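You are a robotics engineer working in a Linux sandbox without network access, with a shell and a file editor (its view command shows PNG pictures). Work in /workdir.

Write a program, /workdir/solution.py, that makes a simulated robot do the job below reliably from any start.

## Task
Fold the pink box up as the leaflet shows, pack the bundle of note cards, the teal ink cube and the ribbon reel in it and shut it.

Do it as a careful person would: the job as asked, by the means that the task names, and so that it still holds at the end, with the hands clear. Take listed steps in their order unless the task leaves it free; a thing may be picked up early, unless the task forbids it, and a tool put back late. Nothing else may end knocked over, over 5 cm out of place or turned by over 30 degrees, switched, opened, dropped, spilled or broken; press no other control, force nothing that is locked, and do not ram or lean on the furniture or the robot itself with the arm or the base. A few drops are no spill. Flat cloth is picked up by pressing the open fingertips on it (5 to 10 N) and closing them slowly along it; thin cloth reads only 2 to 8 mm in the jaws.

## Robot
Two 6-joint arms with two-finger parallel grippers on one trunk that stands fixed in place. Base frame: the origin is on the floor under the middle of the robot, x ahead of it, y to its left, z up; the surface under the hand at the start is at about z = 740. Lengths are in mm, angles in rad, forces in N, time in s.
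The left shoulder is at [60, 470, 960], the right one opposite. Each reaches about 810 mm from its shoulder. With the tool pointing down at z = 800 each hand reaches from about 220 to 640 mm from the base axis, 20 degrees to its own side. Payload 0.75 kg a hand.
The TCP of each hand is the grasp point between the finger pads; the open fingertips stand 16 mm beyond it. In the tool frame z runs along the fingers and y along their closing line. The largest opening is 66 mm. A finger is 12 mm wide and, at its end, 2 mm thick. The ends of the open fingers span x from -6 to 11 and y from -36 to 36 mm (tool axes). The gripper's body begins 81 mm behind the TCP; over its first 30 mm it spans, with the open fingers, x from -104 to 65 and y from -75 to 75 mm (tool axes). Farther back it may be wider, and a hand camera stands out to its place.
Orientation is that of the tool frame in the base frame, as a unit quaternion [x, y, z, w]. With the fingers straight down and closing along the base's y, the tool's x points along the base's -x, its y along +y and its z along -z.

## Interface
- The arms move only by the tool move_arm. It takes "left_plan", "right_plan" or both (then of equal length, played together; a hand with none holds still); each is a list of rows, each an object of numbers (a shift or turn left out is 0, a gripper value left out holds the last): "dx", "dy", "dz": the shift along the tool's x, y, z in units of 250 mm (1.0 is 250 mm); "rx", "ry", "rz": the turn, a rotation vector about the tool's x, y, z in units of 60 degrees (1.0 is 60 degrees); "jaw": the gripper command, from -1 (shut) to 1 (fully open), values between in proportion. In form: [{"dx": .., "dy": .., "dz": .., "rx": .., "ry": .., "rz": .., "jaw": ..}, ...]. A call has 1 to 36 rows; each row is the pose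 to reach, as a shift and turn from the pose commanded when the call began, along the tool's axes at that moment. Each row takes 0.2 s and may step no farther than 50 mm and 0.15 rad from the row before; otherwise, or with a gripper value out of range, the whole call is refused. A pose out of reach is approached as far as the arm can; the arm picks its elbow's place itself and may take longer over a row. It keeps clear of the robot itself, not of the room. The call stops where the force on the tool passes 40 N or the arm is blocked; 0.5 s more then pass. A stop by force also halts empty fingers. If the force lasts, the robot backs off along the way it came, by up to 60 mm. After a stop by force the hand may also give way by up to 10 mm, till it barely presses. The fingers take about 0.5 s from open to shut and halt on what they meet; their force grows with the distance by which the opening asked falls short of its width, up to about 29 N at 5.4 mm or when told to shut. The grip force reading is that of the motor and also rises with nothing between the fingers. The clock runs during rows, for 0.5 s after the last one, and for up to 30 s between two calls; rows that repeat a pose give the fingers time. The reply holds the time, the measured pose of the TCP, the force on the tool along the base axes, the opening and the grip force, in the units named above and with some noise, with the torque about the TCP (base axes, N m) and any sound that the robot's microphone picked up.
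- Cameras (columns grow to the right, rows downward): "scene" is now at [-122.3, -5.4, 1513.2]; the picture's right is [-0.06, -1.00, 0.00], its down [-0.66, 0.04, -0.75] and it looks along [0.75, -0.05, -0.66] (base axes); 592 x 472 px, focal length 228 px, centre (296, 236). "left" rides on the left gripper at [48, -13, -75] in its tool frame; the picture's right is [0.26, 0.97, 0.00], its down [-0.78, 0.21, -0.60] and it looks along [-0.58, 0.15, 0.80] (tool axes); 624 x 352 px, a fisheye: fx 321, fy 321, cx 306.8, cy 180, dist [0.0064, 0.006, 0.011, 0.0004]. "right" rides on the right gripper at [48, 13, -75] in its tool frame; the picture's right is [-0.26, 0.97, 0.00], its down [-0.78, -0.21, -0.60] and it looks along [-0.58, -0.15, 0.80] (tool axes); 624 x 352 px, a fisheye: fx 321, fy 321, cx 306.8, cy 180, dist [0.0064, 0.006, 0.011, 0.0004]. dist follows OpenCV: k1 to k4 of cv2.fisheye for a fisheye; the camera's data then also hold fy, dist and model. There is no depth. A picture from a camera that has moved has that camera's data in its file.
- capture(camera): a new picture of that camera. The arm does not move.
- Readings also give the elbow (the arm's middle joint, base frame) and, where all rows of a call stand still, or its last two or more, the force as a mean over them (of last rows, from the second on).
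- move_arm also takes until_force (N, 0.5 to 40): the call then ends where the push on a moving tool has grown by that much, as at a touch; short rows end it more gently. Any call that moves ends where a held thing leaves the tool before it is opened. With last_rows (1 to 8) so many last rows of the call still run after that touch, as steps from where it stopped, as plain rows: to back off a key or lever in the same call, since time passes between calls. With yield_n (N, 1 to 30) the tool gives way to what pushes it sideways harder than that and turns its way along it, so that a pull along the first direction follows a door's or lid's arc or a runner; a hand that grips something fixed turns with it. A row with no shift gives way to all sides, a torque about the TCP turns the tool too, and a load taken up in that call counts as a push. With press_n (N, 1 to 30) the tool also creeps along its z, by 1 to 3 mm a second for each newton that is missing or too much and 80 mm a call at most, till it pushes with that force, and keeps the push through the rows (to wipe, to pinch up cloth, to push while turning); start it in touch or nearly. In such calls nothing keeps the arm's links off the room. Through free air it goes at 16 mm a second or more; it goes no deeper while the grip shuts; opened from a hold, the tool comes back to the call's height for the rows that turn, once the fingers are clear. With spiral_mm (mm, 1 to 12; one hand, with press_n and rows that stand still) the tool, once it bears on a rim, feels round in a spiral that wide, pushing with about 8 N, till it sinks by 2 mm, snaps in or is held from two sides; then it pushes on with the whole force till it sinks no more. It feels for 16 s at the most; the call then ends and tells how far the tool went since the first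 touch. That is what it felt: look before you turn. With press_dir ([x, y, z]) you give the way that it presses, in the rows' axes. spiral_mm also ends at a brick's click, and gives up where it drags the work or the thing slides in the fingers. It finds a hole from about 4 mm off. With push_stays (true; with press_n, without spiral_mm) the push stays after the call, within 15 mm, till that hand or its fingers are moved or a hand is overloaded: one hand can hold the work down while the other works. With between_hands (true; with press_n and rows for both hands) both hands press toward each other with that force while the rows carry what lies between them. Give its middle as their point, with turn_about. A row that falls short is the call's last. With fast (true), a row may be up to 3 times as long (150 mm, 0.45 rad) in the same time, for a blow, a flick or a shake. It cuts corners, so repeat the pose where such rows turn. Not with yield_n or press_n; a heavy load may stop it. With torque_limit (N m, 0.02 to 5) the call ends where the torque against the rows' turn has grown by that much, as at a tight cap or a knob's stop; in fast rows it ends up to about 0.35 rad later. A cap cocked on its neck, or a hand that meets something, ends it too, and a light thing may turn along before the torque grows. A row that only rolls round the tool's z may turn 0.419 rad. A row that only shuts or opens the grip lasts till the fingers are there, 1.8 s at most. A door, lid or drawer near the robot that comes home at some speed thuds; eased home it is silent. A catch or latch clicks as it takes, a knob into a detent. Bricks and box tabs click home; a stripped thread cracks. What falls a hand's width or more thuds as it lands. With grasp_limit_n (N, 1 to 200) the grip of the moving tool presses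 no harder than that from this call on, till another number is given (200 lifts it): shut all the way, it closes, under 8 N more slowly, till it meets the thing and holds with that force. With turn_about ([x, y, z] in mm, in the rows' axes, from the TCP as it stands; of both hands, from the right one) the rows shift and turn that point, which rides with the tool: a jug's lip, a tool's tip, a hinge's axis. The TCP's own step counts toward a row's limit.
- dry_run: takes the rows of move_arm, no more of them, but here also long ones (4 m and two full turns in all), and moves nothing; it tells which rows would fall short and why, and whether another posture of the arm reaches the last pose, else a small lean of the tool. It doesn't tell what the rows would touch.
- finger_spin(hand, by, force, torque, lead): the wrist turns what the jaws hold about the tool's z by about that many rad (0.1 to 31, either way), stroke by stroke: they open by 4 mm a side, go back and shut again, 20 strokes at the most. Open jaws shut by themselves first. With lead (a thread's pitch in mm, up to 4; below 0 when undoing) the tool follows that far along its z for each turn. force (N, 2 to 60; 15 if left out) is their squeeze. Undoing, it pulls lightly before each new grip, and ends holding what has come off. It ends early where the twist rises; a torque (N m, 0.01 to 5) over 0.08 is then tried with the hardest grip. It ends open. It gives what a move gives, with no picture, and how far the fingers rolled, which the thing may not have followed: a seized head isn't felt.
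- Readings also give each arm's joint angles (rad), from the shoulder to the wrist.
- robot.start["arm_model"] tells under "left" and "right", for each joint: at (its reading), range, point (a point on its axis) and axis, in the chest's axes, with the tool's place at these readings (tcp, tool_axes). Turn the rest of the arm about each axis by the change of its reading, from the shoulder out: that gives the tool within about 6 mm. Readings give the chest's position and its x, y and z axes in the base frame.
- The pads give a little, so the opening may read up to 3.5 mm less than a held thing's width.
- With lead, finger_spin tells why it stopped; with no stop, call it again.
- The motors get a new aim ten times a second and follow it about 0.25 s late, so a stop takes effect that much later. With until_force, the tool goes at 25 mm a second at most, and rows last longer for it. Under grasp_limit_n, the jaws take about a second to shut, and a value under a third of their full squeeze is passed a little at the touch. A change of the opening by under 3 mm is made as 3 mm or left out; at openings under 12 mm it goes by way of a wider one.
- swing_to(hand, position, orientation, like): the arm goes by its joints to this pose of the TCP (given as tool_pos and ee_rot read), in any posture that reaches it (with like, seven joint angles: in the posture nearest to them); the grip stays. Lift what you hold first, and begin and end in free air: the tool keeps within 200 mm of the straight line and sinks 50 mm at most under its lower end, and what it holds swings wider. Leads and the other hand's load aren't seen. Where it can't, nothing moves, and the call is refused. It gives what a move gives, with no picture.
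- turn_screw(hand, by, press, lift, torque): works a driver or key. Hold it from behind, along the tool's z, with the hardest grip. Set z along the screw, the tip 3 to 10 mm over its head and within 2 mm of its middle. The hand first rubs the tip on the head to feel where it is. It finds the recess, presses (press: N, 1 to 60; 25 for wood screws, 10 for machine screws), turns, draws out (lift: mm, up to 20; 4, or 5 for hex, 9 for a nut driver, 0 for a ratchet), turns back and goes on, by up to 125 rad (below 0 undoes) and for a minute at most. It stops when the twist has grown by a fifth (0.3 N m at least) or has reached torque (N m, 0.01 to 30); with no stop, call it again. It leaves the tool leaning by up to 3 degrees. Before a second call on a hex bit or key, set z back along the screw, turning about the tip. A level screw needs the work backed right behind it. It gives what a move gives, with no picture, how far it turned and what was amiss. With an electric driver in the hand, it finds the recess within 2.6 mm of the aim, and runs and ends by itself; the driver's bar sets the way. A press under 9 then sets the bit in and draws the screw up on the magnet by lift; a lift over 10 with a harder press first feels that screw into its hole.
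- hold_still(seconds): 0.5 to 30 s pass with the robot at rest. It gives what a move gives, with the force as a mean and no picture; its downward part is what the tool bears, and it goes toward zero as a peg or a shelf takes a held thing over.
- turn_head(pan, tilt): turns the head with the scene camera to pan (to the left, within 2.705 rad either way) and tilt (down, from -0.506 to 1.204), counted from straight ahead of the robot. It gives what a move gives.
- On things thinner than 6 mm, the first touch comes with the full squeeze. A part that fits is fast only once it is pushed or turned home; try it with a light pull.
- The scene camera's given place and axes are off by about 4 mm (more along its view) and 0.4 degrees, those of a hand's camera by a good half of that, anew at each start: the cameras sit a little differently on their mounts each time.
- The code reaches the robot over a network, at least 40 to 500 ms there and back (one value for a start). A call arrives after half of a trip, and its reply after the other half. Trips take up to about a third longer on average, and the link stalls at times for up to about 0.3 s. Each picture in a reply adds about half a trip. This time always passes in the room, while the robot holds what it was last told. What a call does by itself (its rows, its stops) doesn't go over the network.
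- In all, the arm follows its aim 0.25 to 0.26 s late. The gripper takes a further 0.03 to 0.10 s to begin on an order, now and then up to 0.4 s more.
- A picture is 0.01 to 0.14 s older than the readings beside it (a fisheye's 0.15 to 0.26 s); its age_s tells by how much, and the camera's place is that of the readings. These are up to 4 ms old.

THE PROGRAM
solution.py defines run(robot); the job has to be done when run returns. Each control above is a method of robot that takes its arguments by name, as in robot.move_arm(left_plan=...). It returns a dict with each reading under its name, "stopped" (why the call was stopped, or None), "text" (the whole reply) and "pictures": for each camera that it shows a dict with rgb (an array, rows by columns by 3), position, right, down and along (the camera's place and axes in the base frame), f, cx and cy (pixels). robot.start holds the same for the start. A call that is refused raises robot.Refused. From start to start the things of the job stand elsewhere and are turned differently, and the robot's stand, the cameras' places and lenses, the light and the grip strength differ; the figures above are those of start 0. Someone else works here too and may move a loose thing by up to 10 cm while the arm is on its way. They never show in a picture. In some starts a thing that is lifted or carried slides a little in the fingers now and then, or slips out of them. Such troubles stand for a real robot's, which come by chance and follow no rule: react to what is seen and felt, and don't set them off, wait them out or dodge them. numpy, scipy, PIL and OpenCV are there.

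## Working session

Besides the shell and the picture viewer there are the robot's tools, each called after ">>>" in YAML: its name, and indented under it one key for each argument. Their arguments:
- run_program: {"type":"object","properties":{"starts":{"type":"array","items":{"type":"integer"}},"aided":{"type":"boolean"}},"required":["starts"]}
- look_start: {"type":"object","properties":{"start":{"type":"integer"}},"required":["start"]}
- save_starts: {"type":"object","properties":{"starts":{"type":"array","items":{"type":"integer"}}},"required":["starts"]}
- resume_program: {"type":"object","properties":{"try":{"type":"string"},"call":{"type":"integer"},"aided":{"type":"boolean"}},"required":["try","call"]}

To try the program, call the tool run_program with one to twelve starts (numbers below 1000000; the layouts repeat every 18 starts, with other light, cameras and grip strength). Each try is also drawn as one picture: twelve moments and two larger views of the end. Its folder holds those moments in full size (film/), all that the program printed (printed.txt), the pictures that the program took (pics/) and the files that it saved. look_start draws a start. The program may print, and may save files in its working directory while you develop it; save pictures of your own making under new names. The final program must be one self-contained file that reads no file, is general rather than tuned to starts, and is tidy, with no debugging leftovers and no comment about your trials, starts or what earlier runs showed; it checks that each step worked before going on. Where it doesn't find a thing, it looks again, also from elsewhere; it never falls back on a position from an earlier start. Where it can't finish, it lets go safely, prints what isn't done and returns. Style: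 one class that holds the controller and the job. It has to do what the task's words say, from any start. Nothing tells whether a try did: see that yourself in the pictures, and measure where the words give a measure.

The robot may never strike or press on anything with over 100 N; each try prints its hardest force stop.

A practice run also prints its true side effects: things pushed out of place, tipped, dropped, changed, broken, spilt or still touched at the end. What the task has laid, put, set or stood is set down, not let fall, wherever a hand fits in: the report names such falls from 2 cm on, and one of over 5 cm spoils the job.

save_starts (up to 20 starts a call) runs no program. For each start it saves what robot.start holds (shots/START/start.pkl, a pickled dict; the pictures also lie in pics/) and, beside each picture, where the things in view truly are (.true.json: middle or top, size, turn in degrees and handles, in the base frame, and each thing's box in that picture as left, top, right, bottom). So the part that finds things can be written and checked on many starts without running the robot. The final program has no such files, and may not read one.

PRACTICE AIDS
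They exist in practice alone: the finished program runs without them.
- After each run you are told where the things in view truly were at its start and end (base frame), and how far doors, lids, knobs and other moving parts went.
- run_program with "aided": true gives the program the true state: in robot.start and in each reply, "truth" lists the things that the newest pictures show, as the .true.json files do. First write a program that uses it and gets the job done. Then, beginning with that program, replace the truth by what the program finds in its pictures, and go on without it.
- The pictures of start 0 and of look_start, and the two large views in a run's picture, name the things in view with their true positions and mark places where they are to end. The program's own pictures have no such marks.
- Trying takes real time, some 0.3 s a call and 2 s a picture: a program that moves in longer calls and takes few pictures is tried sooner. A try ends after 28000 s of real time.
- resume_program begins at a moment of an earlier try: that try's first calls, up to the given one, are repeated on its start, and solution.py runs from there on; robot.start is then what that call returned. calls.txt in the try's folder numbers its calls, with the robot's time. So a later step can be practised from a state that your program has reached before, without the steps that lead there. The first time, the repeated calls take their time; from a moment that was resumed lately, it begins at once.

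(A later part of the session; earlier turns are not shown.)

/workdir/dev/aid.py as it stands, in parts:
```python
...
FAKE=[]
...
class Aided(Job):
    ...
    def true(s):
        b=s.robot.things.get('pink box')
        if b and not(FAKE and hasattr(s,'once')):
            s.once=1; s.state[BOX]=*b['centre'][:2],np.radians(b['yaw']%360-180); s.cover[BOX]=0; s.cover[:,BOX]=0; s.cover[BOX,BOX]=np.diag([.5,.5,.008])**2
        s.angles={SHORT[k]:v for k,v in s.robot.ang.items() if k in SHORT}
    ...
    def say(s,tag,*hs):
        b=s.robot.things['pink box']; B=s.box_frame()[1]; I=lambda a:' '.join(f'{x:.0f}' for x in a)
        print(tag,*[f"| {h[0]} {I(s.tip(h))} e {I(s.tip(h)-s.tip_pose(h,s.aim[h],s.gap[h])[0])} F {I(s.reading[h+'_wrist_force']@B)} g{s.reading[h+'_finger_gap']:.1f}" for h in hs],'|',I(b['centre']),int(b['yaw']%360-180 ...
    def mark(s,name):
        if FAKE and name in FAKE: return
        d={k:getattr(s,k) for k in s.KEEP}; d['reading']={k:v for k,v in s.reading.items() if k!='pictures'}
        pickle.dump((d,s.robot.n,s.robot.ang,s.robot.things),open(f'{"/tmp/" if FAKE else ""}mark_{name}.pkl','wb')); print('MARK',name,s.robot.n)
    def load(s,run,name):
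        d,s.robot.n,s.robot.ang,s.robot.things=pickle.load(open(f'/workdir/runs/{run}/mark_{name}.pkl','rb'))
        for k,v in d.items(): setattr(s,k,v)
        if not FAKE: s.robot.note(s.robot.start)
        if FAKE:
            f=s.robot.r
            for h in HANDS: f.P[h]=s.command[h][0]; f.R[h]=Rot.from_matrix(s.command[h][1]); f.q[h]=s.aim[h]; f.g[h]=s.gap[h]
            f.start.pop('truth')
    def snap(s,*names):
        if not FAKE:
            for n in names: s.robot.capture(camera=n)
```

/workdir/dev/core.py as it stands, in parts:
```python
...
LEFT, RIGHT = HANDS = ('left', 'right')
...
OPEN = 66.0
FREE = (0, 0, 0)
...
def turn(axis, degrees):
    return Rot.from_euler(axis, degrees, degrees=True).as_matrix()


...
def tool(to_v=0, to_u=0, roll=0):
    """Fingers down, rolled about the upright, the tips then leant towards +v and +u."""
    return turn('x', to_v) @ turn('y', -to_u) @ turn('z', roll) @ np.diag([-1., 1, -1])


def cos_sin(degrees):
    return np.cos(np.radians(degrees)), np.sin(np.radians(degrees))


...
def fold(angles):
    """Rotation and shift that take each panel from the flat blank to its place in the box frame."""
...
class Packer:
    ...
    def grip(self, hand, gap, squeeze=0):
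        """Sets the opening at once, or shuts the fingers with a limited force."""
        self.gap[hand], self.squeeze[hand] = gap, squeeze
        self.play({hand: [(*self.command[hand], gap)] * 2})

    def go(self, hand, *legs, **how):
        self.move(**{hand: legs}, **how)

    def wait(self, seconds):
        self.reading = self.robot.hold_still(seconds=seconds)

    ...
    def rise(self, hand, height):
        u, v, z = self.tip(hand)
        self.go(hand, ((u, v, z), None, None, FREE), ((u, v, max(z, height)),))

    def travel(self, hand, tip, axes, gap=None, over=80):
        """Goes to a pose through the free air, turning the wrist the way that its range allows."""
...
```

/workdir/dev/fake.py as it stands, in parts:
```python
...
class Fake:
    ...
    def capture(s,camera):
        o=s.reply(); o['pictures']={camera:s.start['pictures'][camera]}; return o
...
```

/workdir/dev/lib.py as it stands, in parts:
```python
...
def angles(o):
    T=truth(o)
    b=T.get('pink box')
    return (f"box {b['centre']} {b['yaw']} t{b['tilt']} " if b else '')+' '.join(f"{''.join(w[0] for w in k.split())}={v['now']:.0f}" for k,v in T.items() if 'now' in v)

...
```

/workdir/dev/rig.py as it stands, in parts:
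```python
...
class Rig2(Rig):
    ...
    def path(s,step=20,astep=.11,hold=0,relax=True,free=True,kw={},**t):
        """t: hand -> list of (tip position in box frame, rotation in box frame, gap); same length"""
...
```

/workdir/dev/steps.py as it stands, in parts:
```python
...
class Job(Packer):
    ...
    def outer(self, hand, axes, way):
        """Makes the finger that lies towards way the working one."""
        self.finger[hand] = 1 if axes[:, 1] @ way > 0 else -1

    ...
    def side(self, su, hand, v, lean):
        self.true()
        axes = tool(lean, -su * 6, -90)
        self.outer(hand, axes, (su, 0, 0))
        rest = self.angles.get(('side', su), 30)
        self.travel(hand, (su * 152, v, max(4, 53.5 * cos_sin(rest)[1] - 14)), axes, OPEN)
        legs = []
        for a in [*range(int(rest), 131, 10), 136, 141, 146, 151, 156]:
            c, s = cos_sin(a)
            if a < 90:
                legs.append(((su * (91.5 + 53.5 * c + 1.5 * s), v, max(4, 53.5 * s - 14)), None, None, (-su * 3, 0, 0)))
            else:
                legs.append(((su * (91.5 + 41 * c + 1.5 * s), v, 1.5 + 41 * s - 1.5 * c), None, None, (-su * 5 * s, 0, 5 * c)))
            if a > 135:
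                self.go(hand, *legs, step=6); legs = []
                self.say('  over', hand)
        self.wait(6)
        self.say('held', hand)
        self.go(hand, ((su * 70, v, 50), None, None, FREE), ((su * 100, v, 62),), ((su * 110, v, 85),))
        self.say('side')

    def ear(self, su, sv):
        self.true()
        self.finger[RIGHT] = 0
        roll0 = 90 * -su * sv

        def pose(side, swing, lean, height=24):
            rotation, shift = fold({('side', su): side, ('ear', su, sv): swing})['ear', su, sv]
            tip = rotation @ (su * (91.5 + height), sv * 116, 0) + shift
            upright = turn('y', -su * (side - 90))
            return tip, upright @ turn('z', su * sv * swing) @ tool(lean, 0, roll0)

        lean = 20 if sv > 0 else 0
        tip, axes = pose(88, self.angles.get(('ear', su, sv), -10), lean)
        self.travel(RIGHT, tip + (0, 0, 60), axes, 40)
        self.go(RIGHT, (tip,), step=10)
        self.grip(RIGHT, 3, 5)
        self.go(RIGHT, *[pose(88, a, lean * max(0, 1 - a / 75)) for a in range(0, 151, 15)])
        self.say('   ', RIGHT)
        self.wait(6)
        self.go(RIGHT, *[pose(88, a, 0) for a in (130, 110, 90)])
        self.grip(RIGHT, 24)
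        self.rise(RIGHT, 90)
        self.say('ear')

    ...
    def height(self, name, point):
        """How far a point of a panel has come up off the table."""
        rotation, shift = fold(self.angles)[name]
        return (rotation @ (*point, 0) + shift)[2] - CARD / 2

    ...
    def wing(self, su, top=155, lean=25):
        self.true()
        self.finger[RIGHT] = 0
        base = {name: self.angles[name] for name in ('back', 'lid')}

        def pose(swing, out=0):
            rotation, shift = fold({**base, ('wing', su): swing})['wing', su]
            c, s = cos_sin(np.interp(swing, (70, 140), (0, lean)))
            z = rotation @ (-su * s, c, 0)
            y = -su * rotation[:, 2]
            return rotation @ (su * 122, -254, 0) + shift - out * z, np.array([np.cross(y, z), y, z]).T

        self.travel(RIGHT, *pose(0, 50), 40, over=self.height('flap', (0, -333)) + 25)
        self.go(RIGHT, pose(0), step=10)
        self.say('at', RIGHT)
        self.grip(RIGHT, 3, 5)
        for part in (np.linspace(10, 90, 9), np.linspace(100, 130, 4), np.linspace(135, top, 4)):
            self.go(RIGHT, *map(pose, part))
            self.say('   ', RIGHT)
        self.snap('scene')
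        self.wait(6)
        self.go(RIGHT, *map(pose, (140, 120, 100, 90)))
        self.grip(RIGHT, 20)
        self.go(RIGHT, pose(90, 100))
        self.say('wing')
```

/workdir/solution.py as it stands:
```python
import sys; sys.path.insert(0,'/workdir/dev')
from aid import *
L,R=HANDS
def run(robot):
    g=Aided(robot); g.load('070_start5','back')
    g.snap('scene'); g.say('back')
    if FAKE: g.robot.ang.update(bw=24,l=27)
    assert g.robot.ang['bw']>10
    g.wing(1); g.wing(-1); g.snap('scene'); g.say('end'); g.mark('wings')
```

>>> resume_program:
  try: "070_start5"
  call: 279
  aided: true

```text
start 5: the program crashed; ended at 821 s after 1 calls; force stops 0; side effects: order box roll is still touched; picture: runs/072_start5/film.png
truly, at the start (base frame, mm): pink box middle [409.0, -114.0, 741.0], turned -176.0 degrees; bundle of note cards middle [460.0, 163.0, 757.0], turned -86.0 degrees; pink box inside top [409.0, -116.0, 743.0], turned -176.0 degrees; teal ink cube middle [369.0, 157.0, 757.0], turned -86.0 degrees; ribbon reel middle [293.0, 151.0, 757.0], turned -86.0 degrees; order board middle [383.0, 158.0, 744.0], turned -86.0 degrees; folded yellow t-shirt middle [381.0, 411.0, 792.0], turned -90.0 degrees; pink box inner wall middle [398.0, 53.0, 741.0], turned to -0.0 degrees (shut 90.0, open 0.0); folded yellow t-shirt middle [387.0, 405.0, 771.0], turned -89.0 degrees; pink box wall top middle [400.0, 23.0, 741.0], turned to -0.0 degrees (shut 90.0, open 0.0); pink box right side middle [291.0, -122.0, 741.0], turned to 0.0 degrees (shut 90.0, open 0.0); pink box right front ear middle [284.0, -15.0, 741.0], turned to -0.0 degrees (shut 90.0, open 0.0); folded yellow t-shirt middle [390.0, 409.0, 750.0], turned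 -91.0 degrees; pink box front wall middle [402.0, -6.0, 741.0], turned to -0.0 degrees (shut 90.0, open 0.0); pink box right back ear middle [298.0, -230.0, 741.0], turned to 0.0 degrees (shut 90.0, open 0.0); pink box left front ear middle [520.0, 1.0, 741.0], turned to -0.0 degrees (shut 90.0, open 0.0)
truly, at the end (base frame, mm): pink box middle [353.0, -89.0, 741.0], turned 179.0 degrees; bundle of note cards middle [460.0, 163.0, 757.0], turned -86.0 degrees; pink box inside top [353.0, -91.0, 743.0], turned 179.0 degrees; teal ink cube middle [369.0, 157.0, 757.0], turned -86.0 degrees; ribbon reel middle [293.0, 151.0, 757.0], turned -86.0 degrees; pink box wall top middle [354.0, -11.0, 795.0], turned to 82.8 degrees (shut 90.0, open 0.0); pink box front wall middle [354.0, -8.0, 768.0], turned to 89.9 degrees (shut 90.0, open 0.0); pink box inner wall middle [354.0, -15.0, 769.0], turned to 96.4 degrees (shut 90.0, open 0.0); pink box lid flap middle [348.0, -330.0, 899.0], turned to 1.4 degrees (shut 90.0, open 0.0); pink box right front ear middle [292.0, -10.0, 768.0], turned to 89.6 degrees (shut 90.0, open 0.0); pink box left front ear middle [417.0, -12.0, 769.0], turned to 89.7 degrees (shut 90.0, open 0.0); pink box right side middle [261.0, -88.0, 768.0], turned to 89.5 degrees (shut 90.0, open 0.0); pink box left side middle [445.0, -91.0, 768.0], turned to 88.9 degrees (shut 90.0, open 0.0); pink box lid middle [349.0, -268.0, 822.0], turned to 27.3 degrees (shut 90.0, open 0.0); pink box left lid wing middle [456.0, -272.0, 825.0], turned to 0.2 degrees (shut 90.0, open 0.0); order board middle [383.0, 158.0, 744.0], turned -86.0 degrees
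truly, parts that move: pink box inner wall turns from 90 (shut) to 0 (open) degrees: -0 at the start, -0 to 96.4 on the way, 96.4 at the end; pink box wall top turns from 90 (shut) to 0 (open) degrees: -0 at the start, -0 to 82.8 on the way, 82.8 at the end; pink box right side turns from 90 (shut) to 0 (open) degrees: 0 at the start, 0 to 89.5 on the way, 89.5 at the end; pink box right front ear turns from 90 (shut) to 0 (open) degrees: -0 at the start, -0 to 89.6 on the way, 89.6 at the end; pink box front wall turns from 90 (shut) to 0 (open) degrees: -0 at the start, -0 to 89.9 on the way, 89.9 at the end; pink box right back ear turns from 90 (shut) to 0 (open) degrees: 0 at the start, 0 to 0 on the way, 0 at the end; pink box left front ear turns from 90 (shut) to 0 (open) degrees: -0 at the start, -0 to 89.7 on the way, 89.7 at the end; pink box lid flap turns from 90 (shut) to 0 (open) degrees: 1.4 at the start, 1.4 to 1.4 on the way, 1.4 at the end
back | 353 -89 741 -1  iw=96 wt=83 rs=90 rfe=90 fw=90 rbe=87 lfe=90 l=27 bw=-2 lf=1 lbe=86 ls=89
Traceback (most recent call last):
  File "solution.py", line 8, in run
    assert g.robot.ang['bw']>10
           ^^^^^^^^^^^^^^^^^^^^
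AssertionError
```

```bash
cd /workdir; python3 - <<'E'
s=open('dev/aid.py').read()
s=s.replace("""            for n in names: s.robot.capture(camera=n)
""","""            for n in names: s.robot.capture(camera=n)
            s.wait(.5)
""")
open('dev/aid.py','w').write(s)
E
sed -n 8,20p dev/aid.py; sed -n 78,86p dev/lib.py
```

```text
    def __init__(s,robot):
        s.r=robot; s.start=dict(robot.start); s.n=0; s.ang={}; s.things={}; s.log=[]; s.Refused=robot.Refused; s.note(robot.start)
        if 'arm_model' not in s.start: s.start['arm_model']=pickle.load(open('/workdir/shots/0/start.pkl','rb'))['arm_model']
    def note(s,o):
        if 'truth' in o:
            T=lib.truth(o); s.things.update(T); s.ang.update({''.join(w[0] for w in k.split()):v['now'] for k,v in T.items() if 'now' in v})
            if 'pink box lid' in T and 'pink box back wall' not in T and 'pink box' in T:
                b=T['pink box']; p=(np.array(T['pink box lid']['centre'])-(*b['centre'][:2],740))@turn('z',b['yaw']-180); a=np.radians(np.arange(0,100,.5)); l=np.radians(s.ang['l'])
                s.ang['bw']=np.degrees(a[np.hypot(-81.6-53.2*np.cos(a)-76.85*np.cos(a+l)-p[1],1.5+53.2*np.sin(a)+76.85*np.sin(a+l)-p[2]).argmin()])
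    def __getattr__(s,name):
        def call(**k):
            o=getattr(s.r,name)(**k); s.n+=1; s.note(o)
            if name!='capture':
def truth(o):
    return {t['name'].replace('pink box ',''):t for t in o['truth']}
def angles(o):
    T=truth(o)
    b=T.get('pink box')
    return (f"box {b['centre']} {b['yaw']} t{b['tilt']} " if b else '')+' '.join(f"{''.join(w[0] for w in k.split())}={v['now']:.0f}" for k,v in T.items() if 'now' in v)

class Kin:
    IDX=[0,1,3,4,5,6]
```

>>> resume_program:
  try: "070_start5"
  call: 279
  aided: true

```text
start 5: the program crashed; ended at 822 s after 2 calls; force stops 0; side effects: order box roll is still touched; picture: runs/073_start5/film.png
truly, at the start (base frame, mm): pink box middle [409.0, -114.0, 741.0], turned -176.0 degrees; bundle of note cards middle [460.0, 163.0, 757.0], turned -86.0 degrees; pink box inside top [409.0, -116.0, 743.0], turned -176.0 degrees; teal ink cube middle [369.0, 157.0, 757.0], turned -86.0 degrees; ribbon reel middle [293.0, 151.0, 757.0], turned -86.0 degrees; order board middle [383.0, 158.0, 744.0], turned -86.0 degrees; folded yellow t-shirt middle [381.0, 411.0, 792.0], turned -90.0 degrees; pink box inner wall middle [398.0, 53.0, 741.0], turned to -0.0 degrees (shut 90.0, open 0.0); folded yellow t-shirt middle [387.0, 405.0, 771.0], turned -89.0 degrees; pink box wall top middle [400.0, 23.0, 741.0], turned to -0.0 degrees (shut 90.0, open 0.0); pink box right side middle [291.0, -122.0, 741.0], turned to 0.0 degrees (shut 90.0, open 0.0); pink box right front ear middle [284.0, -15.0, 741.0], turned to -0.0 degrees (shut 90.0, open 0.0); folded yellow t-shirt middle [390.0, 409.0, 750.0], turned -91.0 degrees; pink box front wall middle [402.0, -6.0, 741.0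], turned to -0.0 degrees (shut 90.0, open 0.0); pink box right back ear middle [298.0, -230.0, 741.0], turned to 0.0 degrees (shut 90.0, open 0.0); pink box left front ear middle [520.0, 1.0, 741.0], turned to -0.0 degrees (shut 90.0, open 0.0)
truly, at the end (base frame, mm): pink box middle [353.0, -89.0, 741.0], turned 179.0 degrees; bundle of note cards middle [460.0, 163.0, 757.0], turned -86.0 degrees; pink box inside top [353.0, -91.0, 743.0], turned 179.0 degrees; teal ink cube middle [369.0, 157.0, 757.0], turned -86.0 degrees; ribbon reel middle [293.0, 151.0, 757.0], turned -86.0 degrees; pink box wall top middle [354.0, -11.0, 795.0], turned to 82.8 degrees (shut 90.0, open 0.0); pink box front wall middle [354.0, -8.0, 768.0], turned to 89.9 degrees (shut 90.0, open 0.0); pink box inner wall middle [354.0, -15.0, 769.0], turned to 96.4 degrees (shut 90.0, open 0.0); pink box lid flap middle [348.0, -330.0, 899.0], turned to 1.4 degrees (shut 90.0, open 0.0); pink box right front ear middle [292.0, -10.0, 768.0], turned to 89.6 degrees (shut 90.0, open 0.0); pink box left front ear middle [417.0, -12.0, 769.0], turned to 89.7 degrees (shut 90.0, open 0.0); pink box right side middle [261.0, -88.0, 768.0], turned to 89.5 degrees (shut 90.0, open 0.0); pink box left side middle [445.0, -91.0, 768.0], turned to 88.9 degrees (shut 90.0, open 0.0); pink box lid middle [349.0, -268.0, 822.0], turned to 27.3 degrees (shut 90.0, open 0.0); pink box left lid wing middle [456.0, -272.0, 825.0], turned to 0.2 degrees (shut 90.0, open 0.0); order board middle [383.0, 158.0, 744.0], turned -86.0 degrees
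truly, parts that move: pink box inner wall turns from 90 (shut) to 0 (open) degrees: -0 at the start, -0 to 96.4 on the way, 96.4 at the end; pink box wall top turns from 90 (shut) to 0 (open) degrees: -0 at the start, -0 to 82.8 on the way, 82.8 at the end; pink box right side turns from 90 (shut) to 0 (open) degrees: 0 at the start, 0 to 89.5 on the way, 89.5 at the end; pink box right front ear turns from 90 (shut) to 0 (open) degrees: -0 at the start, -0 to 89.6 on the way, 89.6 at the end; pink box front wall turns from 90 (shut) to 0 (open) degrees: -0 at the start, -0 to 89.9 on the way, 89.9 at the end; pink box right back ear turns from 90 (shut) to 0 (open) degrees: 0 at the start, 0 to 0 on the way, 0 at the end; pink box left front ear turns from 90 (shut) to 0 (open) degrees: -0 at the start, -0 to 89.7 on the way, 89.7 at the end; pink box lid flap turns from 90 (shut) to 0 (open) degrees: 1.4 at the start, 1.4 to 1.4 on the way, 1.4 at the end
back | 353 -89 741 -1  iw=96 wt=83 rs=90 rfe=90 fw=90 rbe=87 lfe=90 l=27 bw=-2 lf=1 lbe=86 ls=89
Traceback (most recent call last):
  File "solution.py", line 8, in run
    assert g.robot.ang['bw']>10
           ^^^^^^^^^^^^^^^^^^^^
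AssertionError
```

```bash
cd /workdir; sed -i "s/'pink box lid'/'lid'/g; s/'pink box back wall'/'back wall'/" dev/aid.py; python3 dev/fk.py 5
```

```text
fake done 22 calls 59 s
```

>>> resume_program:
  try: "070_start5"
  call: 279
  aided: true

```text
start 5: the program ran to its end; ended at 905 s after 30 calls; force stops 0; side effects: order box roll is still touched; picture: runs/074_start5/film.png
truly, at the start (base frame, mm): pink box middle [409.0, -114.0, 741.0], turned -176.0 degrees; bundle of note cards middle [460.0, 163.0, 757.0], turned -86.0 degrees; pink box inside top [409.0, -116.0, 743.0], turned -176.0 degrees; teal ink cube middle [369.0, 157.0, 757.0], turned -86.0 degrees; ribbon reel middle [293.0, 151.0, 757.0], turned -86.0 degrees; order board middle [383.0, 158.0, 744.0], turned -86.0 degrees; folded yellow t-shirt middle [381.0, 411.0, 792.0], turned -90.0 degrees; pink box inner wall middle [398.0, 53.0, 741.0], turned to -0.0 degrees (shut 90.0, open 0.0); folded yellow t-shirt middle [387.0, 405.0, 771.0], turned -89.0 degrees; pink box wall top middle [400.0, 23.0, 741.0], turned to -0.0 degrees (shut 90.0, open 0.0); pink box right side middle [291.0, -122.0, 741.0], turned to 0.0 degrees (shut 90.0, open 0.0); pink box right front ear middle [284.0, -15.0, 741.0], turned to -0.0 degrees (shut 90.0, open 0.0); folded yellow t-shirt middle [390.0, 409.0, 750.0], turned -91.0 degrees; pink box front wall middle [402.0, -6.0, 741.0], turned to -0.0 degrees (shut 90.0, open 0.0); pink box right back ear middle [298.0, -230.0, 741.0], turned to 0.0 degrees (shut 90.0, open 0.0); pink box left front ear middle [520.0, 1.0, 741.0], turned to -0.0 degrees (shut 90.0, open 0.0)
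truly, at the end (base frame, mm): pink box middle [354.0, -90.0, 741.0], turned -180.0 degrees; bundle of note cards middle [460.0, 163.0, 757.0], turned -86.0 degrees; pink box inside top [354.0, -92.0, 743.0], turned -180.0 degrees; teal ink cube middle [369.0, 157.0, 757.0], turned -86.0 degrees; ribbon reel middle [293.0, 151.0, 757.0], turned -86.0 degrees; pink box wall top middle [354.0, -11.0, 795.0], turned to 83.0 degrees (shut 90.0, open 0.0); pink box front wall middle [354.0, -8.0, 768.0], turned to 89.5 degrees (shut 90.0, open 0.0); pink box inner wall middle [354.0, -15.0, 769.0], turned to 96.2 degrees (shut 90.0, open 0.0); pink box right front ear middle [291.0, -11.0, 768.0], turned to 89.6 degrees (shut 90.0, open 0.0); pink box left front ear middle [416.0, -11.0, 769.0], turned to 89.6 degrees (shut 90.0, open 0.0); pink box lid flap middle [354.0, -334.0, 894.0], turned to 1.4 degrees (shut 90.0, open 0.0); pink box right side middle [262.0, -90.0, 768.0], turned to 89.4 degrees (shut 90.0, open 0.0); pink box left side middle [446.0, -90.0, 768.0], turned to 88.9 degrees (shut 90.0, open 0.0); pink box right lid wing middle [263.0, -258.0, 835.0], turned to 77.7 degrees (shut 90.0, open 0.0); order board middle [383.0, 158.0, 744.0], turned -86.0 degrees; pink box right back ear middle [291.0, -170.0, 768.0], turned to 86.6 degrees (shut 90.0, open 0.0)
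truly, parts that move: pink box inner wall turns from 90 (shut) to 0 (open) degrees: -0 at the start, -0 to 96.4 on the way, 96.2 at the end; pink box wall top turns from 90 (shut) to 0 (open) degrees: -0 at the start, -0 to 83 on the way, 83 at the end; pink box right side turns from 90 (shut) to 0 (open) degrees: 0 at the start, 0 to 89.5 on the way, 89.4 at the end; pink box right front ear turns from 90 (shut) to 0 (open) degrees: -0 at the start, -0 to 89.6 on the way, 89.6 at the end; pink box front wall turns from 90 (shut) to 0 (open) degrees: -0 at the start, -0 to 89.9 on the way, 89.5 at the end; pink box right back ear turns from 90 (shut) to 0 (open) degrees: 0 at the start, 0 to 86.7 on the way, 86.6 at the end; pink box left front ear turns from 90 (shut) to 0 (open) degrees: -0 at the start, -0 to 89.7 on the way, 89.6 at the end; pink box lid flap turns from 90 (shut) to 0 (open) degrees: 1.4 at the start, -9.2 to 1.4 on the way, 1.4 at the end
back | 353 -89 741 -1  iw=96 wt=83 rs=90 rfe=90 fw=90 rbe=87 lfe=90 l=27 bw=24 lf=1 lbe=86 ls=89
at | r 122 -206 115 e -0 -1 -0 F 4 -0 -2 g39.4 | 353 -90 741 -1  
    | r 90 -180 137 e 3 -1 0 F 8 1 -1 g7.1 | 350 -91 741 -3  bw=24 llw=71
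    | r 65 -186 133 e 0 -1 1 F -2 -1 -4 g7.1 | 350 -91 741 -3  l=30 bw=21 llw=112
    | r 56 -198 123 e 0 -4 -1 F -0 -5 -2 g8.8 | 350 -91 741 -3  l=28 bw=18 lf=-9 llw=131
wing | 350 -90 741 -2  l=27 bw=22 lf=1 llw=77
at | r -124 -211 110 e -2 -1 0 F -1 -2 -4 g40.5 | 350 -90 741 -2  
    | r -88 -185 133 e -1 -0 -0 F -5 -0 -0 g6.8 | 353 -90 741 0  l=33 bw=18 rlw=73
    | r -66 -190 128 e -1 1 1 F -2 1 -3 g6.8 | 354 -90 741 0  l=32 bw=17 rlw=113
    | r -56 -199 119 e -0 0 -1 F -6 -4 -0 g8.8 | 354 -90 741 0  bw=15 lf=-8 rlw=132
wing | 354 -90 741 0  l=27 bw=22 lf=1 rlw=78
end | 354 -90 741 0  
MARK wings 309
```

```bash
cd /workdir; python3 - <<'E'
s=open('dev/steps.py').read()
s=s.replace("""        self.grip(RIGHT, 3, 5)
        for part in (np.linspace(10, 90, 9)""","""        self.grip(RIGHT, 3, 16)
        for part in (np.linspace(10, 90, 9)""").replace("""        self.snap('scene')
        self.wait(6)""","""        self.wait(6)""")
s+='''
    def place(self, name, point, **angles):
        rotation, shift = fold(angles)[name]
        return rotation @ point + shift

    def flap(self):
        self.true()
        self.finger[RIGHT] = 0
        back, lid = self.angles['back'], self.angles['lid']

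        def pose(swing, out=0):
            share = np.interp(swing, (0, 105), (1, 28 / (back + lid)))
            rotation, shift = fold({'back': back * share, 'lid': lid * share, 'flap': swing})['flap']
            y, z = rotation[:, 2], rotation[:, 1]
            return rotation @ (0, -311 - out, 0) + shift, np.array([np.cross(y, z), y, z]).T @ turn('z', 0)

        self.travel(RIGHT, *pose(0, 60), 40, over=self.height('flap', (0, -333)) + 25)
        self.go(RIGHT, pose(0), step=10)
        self.grip(RIGHT, 3, 16)
        self.go(RIGHT, *map(pose, np.linspace(10, 105, 10)))
        self.say('flap', RIGHT)
        self.wait(5)
        self.go(RIGHT, *map(pose, (90, 75, 60)))
        self.grip(RIGHT, 40)
        self.go(RIGHT, pose(60, 70))
        self.say('flap')

    def close(self):
        self.true()
        back, lid = self.angles['back'], self.angles['lid']
        first = back + lid
        self.outer(RIGHT, tool(), (0, 1, 0))

        def behind(total, away=0):
            wall = np.interp(total, (first, 105), (back, 88))
            corner = self.place('lid', (0, -288.5, -3), back=wall, lid=total - wall)
            c, s = cos_sin(max(total, 78))
            tip = corner - np.interp(total, (90, 147), (25, 99)) * np.array([0, -c, s]) - (0, away, 0)
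            return tip, tool(np.interp(total, (90, 147), (32, 45)))

        def fork(lean):
            c, s = cos_sin(lean)
            return (0, -85.5 + OPEN * c, 40 + OPEN * s), tool(lean)

        self.travel(RIGHT, *behind(first, 25), OPEN, over=self.height('flap', (0, -333)) + 25)
        for part in (np.linspace(first, 90, 6), (100, 110, 120), (130, 135), (140, 147)):
            self.go(RIGHT, *map(behind, part), step=10)
            self.say('  push', RIGHT)
        self.go(LEFT, (None, None, None, FREE), ((0, 84, 62),), ((0, 112, 80), tool(-20, 15, 0)))
        self.go(RIGHT, fork(43), fork(39), step=3)
        self.say('  low', RIGHT, LEFT)
        self.mark('low')
        self.snap('scene', 'left')
        for v, z in ((96, 78), (88, 73), (78, 68), (68, 66)):
            self.go(LEFT, ((0, v, z), None, None, (0, -1.5, 0)), step=3)
            self.say('  sweep', LEFT)
        for lean in (34, 29, 24, 20):
            self.go(RIGHT, (*fork(lean), None, (0, 0, -2)), step=3)
            self.say('  down', RIGHT)
        self.go(LEFT, ((0, 80, 75), None, None, FREE), ((0, 80, 100),), ((0, 45, 100),))
        self.say('  out', LEFT)
        self.go(LEFT, ((0, 45, 60),), ((0, 45, 56), None, None, (0, 0, -10)), step=4)
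        self.say('  press', LEFT)
        self.wait(6)
        self.rise(RIGHT, 130)
        self.rise(LEFT, 130)
        self.say('shut')
'''
open('dev/steps.py','w').write(s)
E
cat > solution.py <<'E'
import sys; sys.path.insert(0,'/workdir/dev')
from aid import *
L,R=HANDS
def run(robot):
    g=Aided(robot); g.load('070_start5','back')
    g.snap('scene'); g.say('back')
    if FAKE: g.robot.ang.update(bw=24,l=27)
    g.wing(1); g.wing(-1); g.snap('scene'); g.mark('wings')
    g.flap(); g.snap('scene');  g.say('flap'); g.mark('flap')
    if FAKE: g.robot.ang.update(bw=18,l=20,lf=60); g.close()
E
python3 dev/fk.py 5
```

```text
fake done 50 calls 121 s
```

```bash
cd /workdir; python3 - <<'E'
s=open('solution.py').read()
s=s.replace("lf=60); g.close()","lf=60)\n    if g.robot.ang['lf']>45: g.close(); g.wait(10); g.snap('scene'); g.say('end')")
open('solution.py','w').write(s)
E
python3 dev/fk.py 5
```

```text
fake done 51 calls 121 s
```

>>> resume_program:
  try: "070_start5"
  call: 279
  aided: true

```text
start 5: the program crashed; ended at 944 s after 40 calls; force stops 1, the hardest at 41 N; side effects: order box lid is still touched; picture: runs/075_start5/film.png
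truly, at the start (base frame, mm): pink box middle [409.0, -114.0, 741.0], turned -176.0 degrees; bundle of note cards middle [460.0, 163.0, 757.0], turned -86.0 degrees; pink box inside top [409.0, -116.0, 743.0], turned -176.0 degrees; teal ink cube middle [369.0, 157.0, 757.0], turned -86.0 degrees; ribbon reel middle [293.0, 151.0, 757.0], turned -86.0 degrees; order board middle [383.0, 158.0, 744.0], turned -86.0 degrees; folded yellow t-shirt middle [381.0, 411.0, 792.0], turned -90.0 degrees; pink box inner wall middle [398.0, 53.0, 741.0], turned to -0.0 degrees (shut 90.0, open 0.0); folded yellow t-shirt middle [387.0, 405.0, 771.0], turned -89.0 degrees; pink box wall top middle [400.0, 23.0, 741.0], turned to -0.0 degrees (shut 90.0, open 0.0); pink box right side middle [291.0, -122.0, 741.0], turned to 0.0 degrees (shut 90.0, open 0.0); pink box right front ear middle [284.0, -15.0, 741.0], turned to -0.0 degrees (shut 90.0, open 0.0); folded yellow t-shirt middle [390.0, 409.0, 750.0], turned -91.0 degrees; pink box front wall middle [402.0, -6.0, 741.0], turned to -0.0 degrees (shut 90.0, open 0.0); pink box right back ear middle [298.0, -230.0, 741.0], turned to 0.0 degrees (shut 90.0, open 0.0); pink box left front ear middle [520.0, 1.0, 741.0], turned to -0.0 degrees (shut 90.0, open 0.0)
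truly, at the end (base frame, mm): pink box middle [359.0, 26.0, 743.0], turned -177.0 degrees; bundle of note cards middle [460.0, 164.0, 757.0], turned -87.0 degrees; pink box inside top [359.0, 24.0, 744.0], turned -177.0 degrees; teal ink cube middle [368.0, 158.0, 757.0], turned -87.0 degrees; ribbon reel middle [293.0, 154.0, 757.0], turned -87.0 degrees; pink box lid middle [366.0, -120.0, 848.0], turned to 39.8 degrees (shut 90.0, open 0.0); pink box lid flap middle [366.0, -126.0, 938.0], turned to 57.0 degrees (shut 90.0, open 0.0); pink box right back ear middle [300.0, -56.0, 771.0], turned to 87.2 degrees (shut 90.0, open 0.0); pink box back wall middle [364.0, -78.0, 759.0], turned to 33.5 degrees (shut 90.0, open 0.0); pink box right side middle [267.0, 22.0, 769.0], turned to 89.0 degrees (shut 90.0, open 0.0); pink box left back ear middle [425.0, -51.0, 771.0], turned to 87.0 degrees (shut 90.0, open 0.0); pink box wall top middle [355.0, 105.0, 795.0], turned to 85.0 degrees (shut 90.0, open 0.0); pink box inner wall middle [356.0, 101.0, 769.0], turned to 94.2 degrees (shut 90.0, open 0.0); pink box right lid wing middle [278.0, -106.0, 857.0], turned to 88.4 degrees (shut 90.0, open 0.0); pink box left side middle [451.0, 30.0, 770.0], turned to 88.9 degrees (shut 90.0, open 0.0); pink box front wall middle [355.0, 108.0, 768.0], turned to 89.5 degrees (shut 90.0, open 0.0)
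truly, parts that move: pink box inner wall turns from 90 (shut) to 0 (open) degrees: -0 at the start, -0 to 96.4 on the way, 94.2 at the end; pink box wall top turns from 90 (shut) to 0 (open) degrees: -0 at the start, -0 to 85 on the way, 85 at the end; pink box right side turns from 90 (shut) to 0 (open) degrees: 0 at the start, 0 to 89.5 on the way, 89 at the end; pink box right front ear turns from 90 (shut) to 0 (open) degrees: -0 at the start, -0 to 90.9 on the way, 90.9 at the end; pink box front wall turns from 90 (shut) to 0 (open) degrees: -0 at the start, -0 to 90.6 on the way, 89.5 at the end; pink box right back ear turns from 90 (shut) to 0 (open) degrees: 0 at the start, 0 to 87.6 on the way, 87.2 at the end; pink box left front ear turns from 90 (shut) to 0 (open) degrees: -0 at the start, -0 to 90.9 on the way, 90.9 at the end; pink box lid flap turns from 90 (shut) to 0 (open) degrees: 1.4 at the start, -23.5 to 100.4 on the way, 57 at the end
back | 353 -89 741 -1  iw=96 wt=83 rs=90 rfe=90 fw=90 rbe=87 lfe=90 l=27 bw=24 lf=1 lbe=86 ls=89
at | r 122 -206 115 e -0 -1 0 F 1 -0 -2 g39.4 | 353 -90 741 -1  
    | r 88 -178 137 e 1 1 0 F -0 2 -3 g2.4 | 353 -90 741 -1  l=28 bw=22 llw=87
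    | r 65 -184 132 e 0 1 0 F 5 2 -0 g2.0 | 353 -90 742 -1  llw=128
    | r 56 -196 124 e 1 -1 -0 F 0 -1 -2 g2.4 | 353 -90 741 -1  l=27 lf=-24 llw=152
wing | 353 -90 741 -1  lf=-4 llw=90
at | r -121 -209 113 e 1 -0 2 F 1 0 2 g40.1 | 353 -90 741 -1  
    | r -88 -183 134 e -0 -0 -1 F -0 1 -2 g2.0 | 353 -90 741 -1  l=32 bw=18 rlw=88
    | r -66 -188 129 e -1 0 -1 F -1 1 -3 g2.0 | 353 -90 741 -1  rlw=128
    | r -57 -198 120 e -1 -0 -1 F -5 -3 -2 g2.4 | 353 -90 741 -1  bw=16 lf=-21 rlw=152
wing | 353 -90 741 0  l=27 bw=22 lf=-5 rlw=90
MARK wings 305
flap | r -0 -253 102 e -0 1 0 F -2 -3 1 g2.4 | 354 -90 741 0  l=21 bw=9 lf=100
flap | 354 -90 741 0  l=24 bw=14 lf=58
flap | 354 -90 741 0  
MARK flap 315
  push | r 1 -103 180 e 1 -1 -0 F 0 -0 -2 g66.0 | 354 -90 742 0 t1 l=49 bw=48
  push | r 9 -46 157 e 9 -5 23 F -7 -19 20 g66.0 | 358 -86 741 2  iw=95 wt=84 rfe=91 lfe=91 l=64 bw=56 rlw=89
  !! 319 stopped in row 3 (right hand): the force on the tool passed its limit at 41 N (the readings are from after the stop); the commanded pose is now the me
Traceback (most recent call last):
  File "solution.py", line 11, in run
    if g.robot.ang['lf']>45: g.close(); g.wait(10); g.snap('scene'); g.say('end')
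                             ~~~~~~~^^
  File "/workdir/dev/steps.py", line 343, in close
    self.go(RIGHT, *map(behind, part), step=10)
    ~~~~~~~^^^^^^^^^^^^^^^^^^^^^^^^^^^^^^^^^^^^
  File "/workdir/dev/core.py", line 306, in go
    self.move(**{hand: legs}, **how)
    ~~~~~~~~~^^^^^^^^^^^^^^^^^^^^^^^
  File "/workdir/dev/core.py", line 257, in move
    self.play(plans)
    ~~~~~~~~~^^^^^^^
  File "/workdir/dev/core.py", line 298, in play
    raise Trouble(why or 'a pose was out of reach')
core.Trouble: stopped in row 3 (right hand): the force on the tool passed its limit at 41 N (the readings are from after the stop); the commanded pose is now the measured one
```

```bash
cd /workdir; python3 - <<'E'
s=open('dev/steps.py').read()
a=s.index("    def close(self):"); b=s.index("        self.go(LEFT, (None, None, None, FREE), ((0, 84, 62),)")
s=s[:a]+'''    def upright(self):
        """Pushes the lid up from behind, then the back wall against the ears."""
        self.true()
        axes = tool(50)
        self.outer(RIGHT, axes, (0, 1, 0))
        _, v, z = self.place('lid', (0, -288.5, -3), **{name: self.angles[name] for name in ('back', 'lid')})
        self.travel(RIGHT, (0, v - 25, z - 30), axes, 0, over=self.height('flap', (0, -333)) + 25)
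        radius, first = np.hypot(v + 95, z - 25) - 28, np.degrees(np.arctan2(z - 25, -v - 95))
        self.go(RIGHT, *[((0, -95 - radius * c, 25 + radius * s),) for c, s in map(cos_sin, np.linspace(first - 8, 84, 6))], step=12)
        self.say('  lid up', RIGHT)
        self.go(RIGHT, ((0, -110, 60),), ((0, -108, 42),), step=12)
        self.say('  low', RIGHT)
        self.go(RIGHT, ((0, -86, 42), None, None, (0, 2, 0)), step=5)
        self.wait(5)
        self.say('  wall up', RIGHT)

    def close(self):
        def fork(lean):
            c, s = cos_sin(lean)
            return (0, -85.5 + OPEN * c, 40 + OPEN * s), tool(lean), OPEN

        self.upright()
        for v, z, gap in ((-85, 58, 18), (-79, 69, 33), (-66, 79, 47), (-51, 86, 58)):
            self.go(RIGHT, ((0, v, z), None, gap, (0, 1, 0)), step=4)
            self.say('  over', RIGHT)
        self.go(RIGHT, fork(45), step=3)
        self.say('  fork', RIGHT)
'''+s[b:]
open('dev/steps.py','w').write(s)
E
cat > solution.py <<'E'
import sys; sys.path.insert(0,'/workdir/dev')
from aid import *
L,R=HANDS
def run(robot):
    g=Aided(robot); g.load('075_start5','flap')
    g.snap('scene')
    g.close(); g.wait(10); g.snap('scene'); g.say('end')
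E
python3 dev/fk.py 5
```

```text
fake done 26 calls 52 s
```

>>> resume_program:
  try: "075_start5"
  call: 315
  aided: true

```text
start 5: the program crashed; ended at 984 s after 26 calls; force stops 1, the hardest at 40 N; side effects: order box lid is still touched; order box flap is still touched; picture: runs/076_start5/film.png
truly, at the start (base frame, mm): pink box middle [409.0, -114.0, 741.0], turned -176.0 degrees; bundle of note cards middle [460.0, 163.0, 757.0], turned -86.0 degrees; pink box inside top [409.0, -116.0, 743.0], turned -176.0 degrees; teal ink cube middle [369.0, 157.0, 757.0], turned -86.0 degrees; ribbon reel middle [293.0, 151.0, 757.0], turned -86.0 degrees; order board middle [383.0, 158.0, 744.0], turned -86.0 degrees; folded yellow t-shirt middle [381.0, 411.0, 792.0], turned -90.0 degrees; pink box inner wall middle [398.0, 53.0, 741.0], turned to -0.0 degrees (shut 90.0, open 0.0); folded yellow t-shirt middle [387.0, 405.0, 771.0], turned -89.0 degrees; pink box wall top middle [400.0, 23.0, 741.0], turned to -0.0 degrees (shut 90.0, open 0.0); pink box right side middle [291.0, -122.0, 741.0], turned to 0.0 degrees (shut 90.0, open 0.0); pink box right front ear middle [284.0, -15.0, 741.0], turned to -0.0 degrees (shut 90.0, open 0.0); folded yellow t-shirt middle [390.0, 409.0, 750.0], turned -91.0 degrees; pink box front wall middle [402.0, -6.0, 741.0], turned to -0.0 degrees (shut 90.0, open 0.0); pink box right back ear middle [298.0, -230.0, 741.0], turned to 0.0 degrees (shut 90.0, open 0.0); pink box left front ear middle [520.0, 1.0, 741.0], turned to -0.0 degrees (shut 90.0, open 0.0)
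truly, at the end (base frame, mm): pink box middle [369.0, -86.0, 741.0], turned -180.0 degrees; bundle of note cards middle [460.0, 163.0, 757.0], turned -86.0 degrees; pink box inside top [369.0, -88.0, 743.0], turned -180.0 degrees; teal ink cube middle [369.0, 157.0, 757.0], turned -86.0 degrees; ribbon reel middle [293.0, 151.0, 757.0], turned -86.0 degrees; pink box lid flap middle [368.0, -19.0, 817.0], turned to 91.8 degrees (shut 90.0, open 0.0); pink box wall top middle [368.0, -8.0, 795.0], turned to 84.2 degrees (shut 90.0, open 0.0); pink box back wall middle [369.0, -169.0, 768.0], turned to 86.5 degrees (shut 90.0, open 0.0); pink box lid middle [369.0, -97.0, 816.0], turned to 76.9 degrees (shut 90.0, open 0.0); pink box inner wall middle [368.0, -11.0, 769.0], turned to 95.0 degrees (shut 90.0, open 0.0); pink box front wall middle [368.0, -4.0, 768.0], turned to 89.5 degrees (shut 90.0, open 0.0); pink box right back ear middle [307.0, -165.0, 768.0], turned to 89.4 degrees (shut 90.0, open 0.0); pink box left back ear middle [432.0, -164.0, 769.0], turned to 89.4 degrees (shut 90.0, open 0.0); pink box right lid wing middle [282.0, -89.0, 798.0], turned to 88.9 degrees (shut 90.0, open 0.0); pink box left lid wing middle [456.0, -88.0, 798.0], turned to 89.0 degrees (shut 90.0, open 0.0); pink box right side middle [277.0, -87.0, 768.0], turned to 89.3 degrees (shut 90.0, open 0.0)
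truly, parts that move: pink box inner wall turns from 90 (shut) to 0 (open) degrees: -0 at the start, -0 to 96.4 on the way, 95 at the end; pink box wall top turns from 90 (shut) to 0 (open) degrees: -0 at the start, -0 to 84.3 on the way, 84.2 at the end; pink box right side turns from 90 (shut) to 0 (open) degrees: 0 at the start, 0 to 89.5 on the way, 89.3 at the end; pink box right front ear turns from 90 (shut) to 0 (open) degrees: -0 at the start, -0 to 90.3 on the way, 89.6 at the end; pink box front wall turns from 90 (shut) to 0 (open) degrees: -0 at the start, -0 to 90.5 on the way, 89.5 at the end; pink box right back ear turns from 90 (shut) to 0 (open) degrees: 0 at the start, 0 to 90.1 on the way, 89.4 at the end; pink box left front ear turns from 90 (shut) to 0 (open) degrees: -0 at the start, -0 to 90.9 on the way, 89.6 at the end; pink box lid flap turns from 90 (shut) to 0 (open) degrees: 1.4 at the start, -23.5 to 132.5 on the way, 91.8 at the end
w=45 lf=58 rlw=90 llw=89 lbe=86 ls=89
  low | r 0 -112 44 e 0 -4 2 F -5 -8 4 g0.0 | 354 -89 741 0  fw=90 lfe=91 l=30 bw=55
  wall up | r 1 -85 41 e 1 1 -1 F -3 -6 5 g0.0 | 356 -87 741 1  iw=95 wt=84 rbe=89 bw=84 lbe=89
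  over | r -2 -84 58 e -2 1 0 F 8 4 -11 g17.3 | 356 -87 741 1  
  over | r -2 -79 69 e -2 -0 0 F 3 -2 -8 g33.0 | 356 -87 741 1  l=33
  over | r 1 -65 81 e 1 1 2 F -2 -3 -9 g46.9 | 356 -87 741 1  l=36 bw=88
  over | r 2 -49 89 e 2 2 3 F -2 -3 -0 g58.5 | 356 -87 741 1  l=42 bw=90
  fork | r 0 -39 89 e 0 -1 2 F -1 -4 -8 g64.3 | 356 -87 741 1  l=50
  low | r 0 -33 86 e 0 1 5 F -1 -2 -6 g64.6 | l 1 113 81 e 1 1 1 F -2 4 -2 g0.0 | 356 -82 741 1  fw=90 lfe=90 l=53
MARK low 329
  sweep | l -1 96 75 e -1 -0 -3 F -8 15 1 g0.0 | 357 -80 741 1  l=50 lf=65
  sweep | l 0 89 70 e 0 1 -3 F -9 16 1 g0.0 | 358 -79 741 1  l=49 lf=79
  sweep | l 1 80 65 e 1 2 -3 F -8 19 0 g0.0 | 358 -78 741 1  l=47 lf=95
  sweep | l 2 70 64 e 2 2 -2 F -11 22 3 g0.0 | 359 -77 741 1  l=45 lf=107
  down | r 5 -32 91 e 5 -1 14 F -7 -16 8 g63.9 | 360 -77 741 1  
  down | r 6 -25 82 e 6 2 10 F -7 -11 15 g64.9 | 361 -75 741 2  l=57 lf=126
  down | r 6 -24 80 e 6 1 13 F -10 -17 20 g64.3 | 361 -75 741 2  l=60 lf=132
  down | r 7 -24 79 e 7 -0 17 F -14 -21 24 g63.6 | 362 -74 741 2  
  !! 341 stopped in row 7 (left hand): the force on the tool passed its limit at 40 N (the readings are from after the stop); the commanded pose is now the mea
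Traceback (most recent call last):
  File "solution.py", line 7, in run
    g.close(); g.wait(10); g.snap('scene'); g.say('end')
    ~~~~~~~^^
  File "/workdir/dev/steps.py", line 362, in close
    self.go(LEFT, ((0, 80, 75), None, None, FREE), ((0, 80, 100),), ((0, 45, 100),))
    ~~~~~~~^^^^^^^^^^^^^^^^^^^^^^^^^^^^^^^^^^^^^^^^^^^^^^^^^^^^^^^^^^^^^^^^^^^^^^^^^
  File "/workdir/dev/core.py", line 306, in go
    self.move(**{hand: legs}, **how)
    ~~~~~~~~~^^^^^^^^^^^^^^^^^^^^^^^
  File "/workdir/dev/core.py", line 257, in move
    self.play(plans)
    ~~~~~~~~~^^^^^^^
  File "/workdir/dev/core.py", line 298, in play
    raise Trouble(why or 'a pose was out of reach')
core.Trouble: stopped in row 7 (left hand): the force on the tool passed its limit at 40 N (the readings are from after the stop); the commanded pose is now the measured one
```

```bash
cd /workdir; python3 - <<'E'
s=open('dev/steps.py').read()
a=s.index("        self.go(LEFT, (None, None, None, FREE), ((0, 84, 62),)")
s=s[:a]+'''        self.mark('fork')
        self.tuck()

    def tuck(self):
        def on_flap(opening, flap):
            return self.place('flap', (0, -320, -1.5), back=88, lid=92 - opening, flap=flap)

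        axes = tool(-13, 18, 0)
        self.go(LEFT, (None, None, None, FREE), ((0, 90, 70),), ((0, 130, 130),), ((0, 120, 200), axes, OPEN))
        self.outer(LEFT, axes, (0, 1, 0))
        self.go(LEFT, (on_flap(54, 58),))
        self.say('  above', LEFT)
        for opening, flap in ((46, 58), (38, 61), (31, 68), (27, 82), (25, 93), (24, 102)):
            self.go(LEFT, (on_flap(opening, flap),), step=5)
            self.say('  sweep', LEFT)
        for v, z in ((66, 72), (66, 61)):
            self.go(LEFT, ((0, v, z),), step=4)
            self.say('  down', LEFT)
        self.go(LEFT, ((0, 80, 61), tool(-8, 20, 0)), ((0, 100, 59), tool(-2, 22, 0), None, (0, 0, -3)), step=4)
        self.say('  flat', LEFT)
        self.go(LEFT, ((0, 110, 54), None, None, (0, 0, -12)), step=4)
        self.say('  press', LEFT)
        self.wait(6)
        self.rise(RIGHT, 130)
        self.rise(LEFT, 130)
        self.say('shut')
'''
open('dev/steps.py','w').write(s)
E
python3 dev/fk.py 5
```

```text
fake done 26 calls 54 s
```

>>> resume_program:
  try: "075_start5"
  call: 315
  aided: true

```text
start 5: the program ran to its end; ended at 1010 s after 30 calls; force stops 0; side effects: none; picture: runs/077_start5/film.png
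truly, at the start (base frame, mm): pink box middle [409.0, -114.0, 741.0], turned -176.0 degrees; bundle of note cards middle [460.0, 163.0, 757.0], turned -86.0 degrees; pink box inside top [409.0, -116.0, 743.0], turned -176.0 degrees; teal ink cube middle [369.0, 157.0, 757.0], turned -86.0 degrees; ribbon reel middle [293.0, 151.0, 757.0], turned -86.0 degrees; order board middle [383.0, 158.0, 744.0], turned -86.0 degrees; folded yellow t-shirt middle [381.0, 411.0, 792.0], turned -90.0 degrees; pink box inner wall middle [398.0, 53.0, 741.0], turned to -0.0 degrees (shut 90.0, open 0.0); folded yellow t-shirt middle [387.0, 405.0, 771.0], turned -89.0 degrees; pink box wall top middle [400.0, 23.0, 741.0], turned to -0.0 degrees (shut 90.0, open 0.0); pink box right side middle [291.0, -122.0, 741.0], turned to 0.0 degrees (shut 90.0, open 0.0); pink box right front ear middle [284.0, -15.0, 741.0], turned to -0.0 degrees (shut 90.0, open 0.0); folded yellow t-shirt middle [390.0, 409.0, 750.0], turned -91.0 degrees; pink box front wall middle [402.0, -6.0, 741.0], turned to -0.0 degrees (shut 90.0, open 0.0); pink box right back ear middle [298.0, -230.0, 741.0], turned to 0.0 degrees (shut 90.0, open 0.0); pink box left front ear middle [520.0, 1.0, 741.0], turned to -0.0 degrees (shut 90.0, open 0.0)
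truly, at the end (base frame, mm): pink box middle [353.0, -67.0, 741.0], turned -179.0 degrees; bundle of note cards middle [460.0, 163.0, 757.0], turned -86.0 degrees; pink box inside top [353.0, -68.0, 743.0], turned -179.0 degrees; teal ink cube middle [369.0, 157.0, 757.0], turned -86.0 degrees; ribbon reel middle [293.0, 151.0, 757.0], turned -86.0 degrees; pink box back wall middle [355.0, -149.0, 768.0], turned to 87.6 degrees (shut 90.0, open 0.0); pink box wall top middle [351.0, 12.0, 795.0], turned to 83.5 degrees (shut 90.0, open 0.0); pink box lid middle [353.0, -74.0, 794.0], turned to 92.7 degrees (shut 90.0, open 0.0); pink box left back ear middle [417.0, -144.0, 768.0], turned to 89.6 degrees (shut 90.0, open 0.0); pink box right back ear middle [292.0, -147.0, 768.0], turned to 89.5 degrees (shut 90.0, open 0.0); pink box lid flap middle [351.0, 4.0, 772.0], turned to 87.1 degrees (shut 90.0, open 0.0); pink box inner wall middle [351.0, 8.0, 769.0], turned to 95.7 degrees (shut 90.0, open 0.0); pink box front wall middle [351.0, 15.0, 768.0], turned to 89.5 degrees (shut 90.0, open 0.0); pink box right lid wing middle [266.0, -73.0, 774.0], turned to 89.6 degrees (shut 90.0, open 0.0); pink box left lid wing middle [440.0, -68.0, 774.0], turned to 89.3 degrees (shut 90.0, open 0.0); pink box right side middle [261.0, -69.0, 768.0], turned to 89.3 degrees (shut 90.0, open 0.0)
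truly, parts that move: pink box inner wall turns from 90 (shut) to 0 (open) degrees: -0 at the start, -0 to 96.1 on the way, 95.7 at the end; pink box wall top turns from 90 (shut) to 0 (open) degrees: -0 at the start, -0 to 83.5 on the way, 83.5 at the end; pink box right side turns from 90 (shut) to 0 (open) degrees: 0 at the start, 0 to 89.4 on the way, 89.3 at the end; pink box right front ear turns from 90 (shut) to 0 (open) degrees: -0 at the start, -0 to -0 on the way, -0 at the end; pink box front wall turns from 90 (shut) to 0 (open) degrees: -0 at the start, -0 to 90.5 on the way, 89.5 at the end; pink box right back ear turns from 90 (shut) to 0 (open) degrees: 0 at the start, 0 to 90 on the way, 89.5 at the end; pink box left front ear turns from 90 (shut) to 0 (open) degrees: -0 at the start, -0 to 90.9 on the way, 89.6 at the end; pink box lid flap turns from 90 (shut) to 0 (open) degrees: 57.7 at the start, 57.3 to 105.8 on the way, 87.1 at the end
  lid up | r 0 -112 176 e 0 -2 -0 F 2 -1 -1 g0.0 | 354 -90 742 0  iw=96 wt=83 rs=89 rfe=90 fw=90 rbe=87 lfe=90 l=49 bw=45 lf=58 rlw=90 llw=89 lbe=86 ls=89
  low | r 0 -112 44 e 0 -4 2 F -3 -10 3 g0.0 | 354 -89 741 0  fw=90 lfe=91 l=31 bw=55
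  wall up | r 0 -85 40 e 0 1 -2 F -3 -5 5 g0.0 | 355 -88 741 1  rbe=89 bw=85 lbe=89
  over | r -2 -84 59 e -2 1 1 F 9 4 -10 g17.3 | 355 -88 741 1  
  over | r -3 -80 68 e -3 -1 -1 F -2 -2 -9 g33.0 | 355 -88 741 1  l=33
  over | r 0 -66 80 e 0 0 1 F -1 -2 -8 g46.9 | 355 -88 741 1  l=36 bw=89
  over | r 1 -50 87 e 1 1 1 F -5 -5 -2 g57.5 | 355 -88 741 1  l=44 bw=90
  fork | r 0 -39 88 e 0 -0 1 F -1 -4 -8 g64.3 | 355 -88 741 1  l=51
MARK fork 327
  above | l 0 39 181 e 0 0 2 F -9 20 -8 g66.0 | 355 -83 741 1  l=47
  sweep | l 0 54 160 e 0 -1 -1 F 7 -13 3 g66.0 | 356 -82 741 1  
  sweep | l 0 68 138 e 0 0 -0 F -2 4 -2 g66.0 | 356 -84 741 1  l=56
  sweep | l 1 74 119 e 1 -1 3 F -2 6 -1 g66.0 | 357 -88 741 1  fw=90 l=63
  sweep | l 1 75 98 e 1 2 -1 F -1 6 -0 g66.0 | 357 -89 741 1  lfe=90 l=70 lf=75
  sweep | l 2 71 90 e 2 2 -1 F 1 2 0 g66.0 | 358 -89 741 0  l=73 bw=88 lf=90
  sweep | l 2 69 86 e 2 4 -1 F -6 16 -2 g66.0 | 358 -89 741 0  l=76 bw=88 lf=99
  down | l 2 69 71 e 2 3 -1 F -4 13 0 g66.0 | 359 -89 741 1  l=82 lf=102
  down | l 2 69 59 e 2 3 -2 F -1 9 -1 g66.0 | 358 -90 742 1  l=86 lf=106
  flat | l -5 95 59 e -5 -5 0 F 1 -2 5 g66.0 | 354 -73 741 1  l=90 lf=89
  press | l -4 102 59 e -4 -8 5 F 6 -20 10 g65.3 | 355 -69 747 1 t4 l=92 lf=87
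shut | 353 -67 741 1  
end | 353 -67 741 1
```

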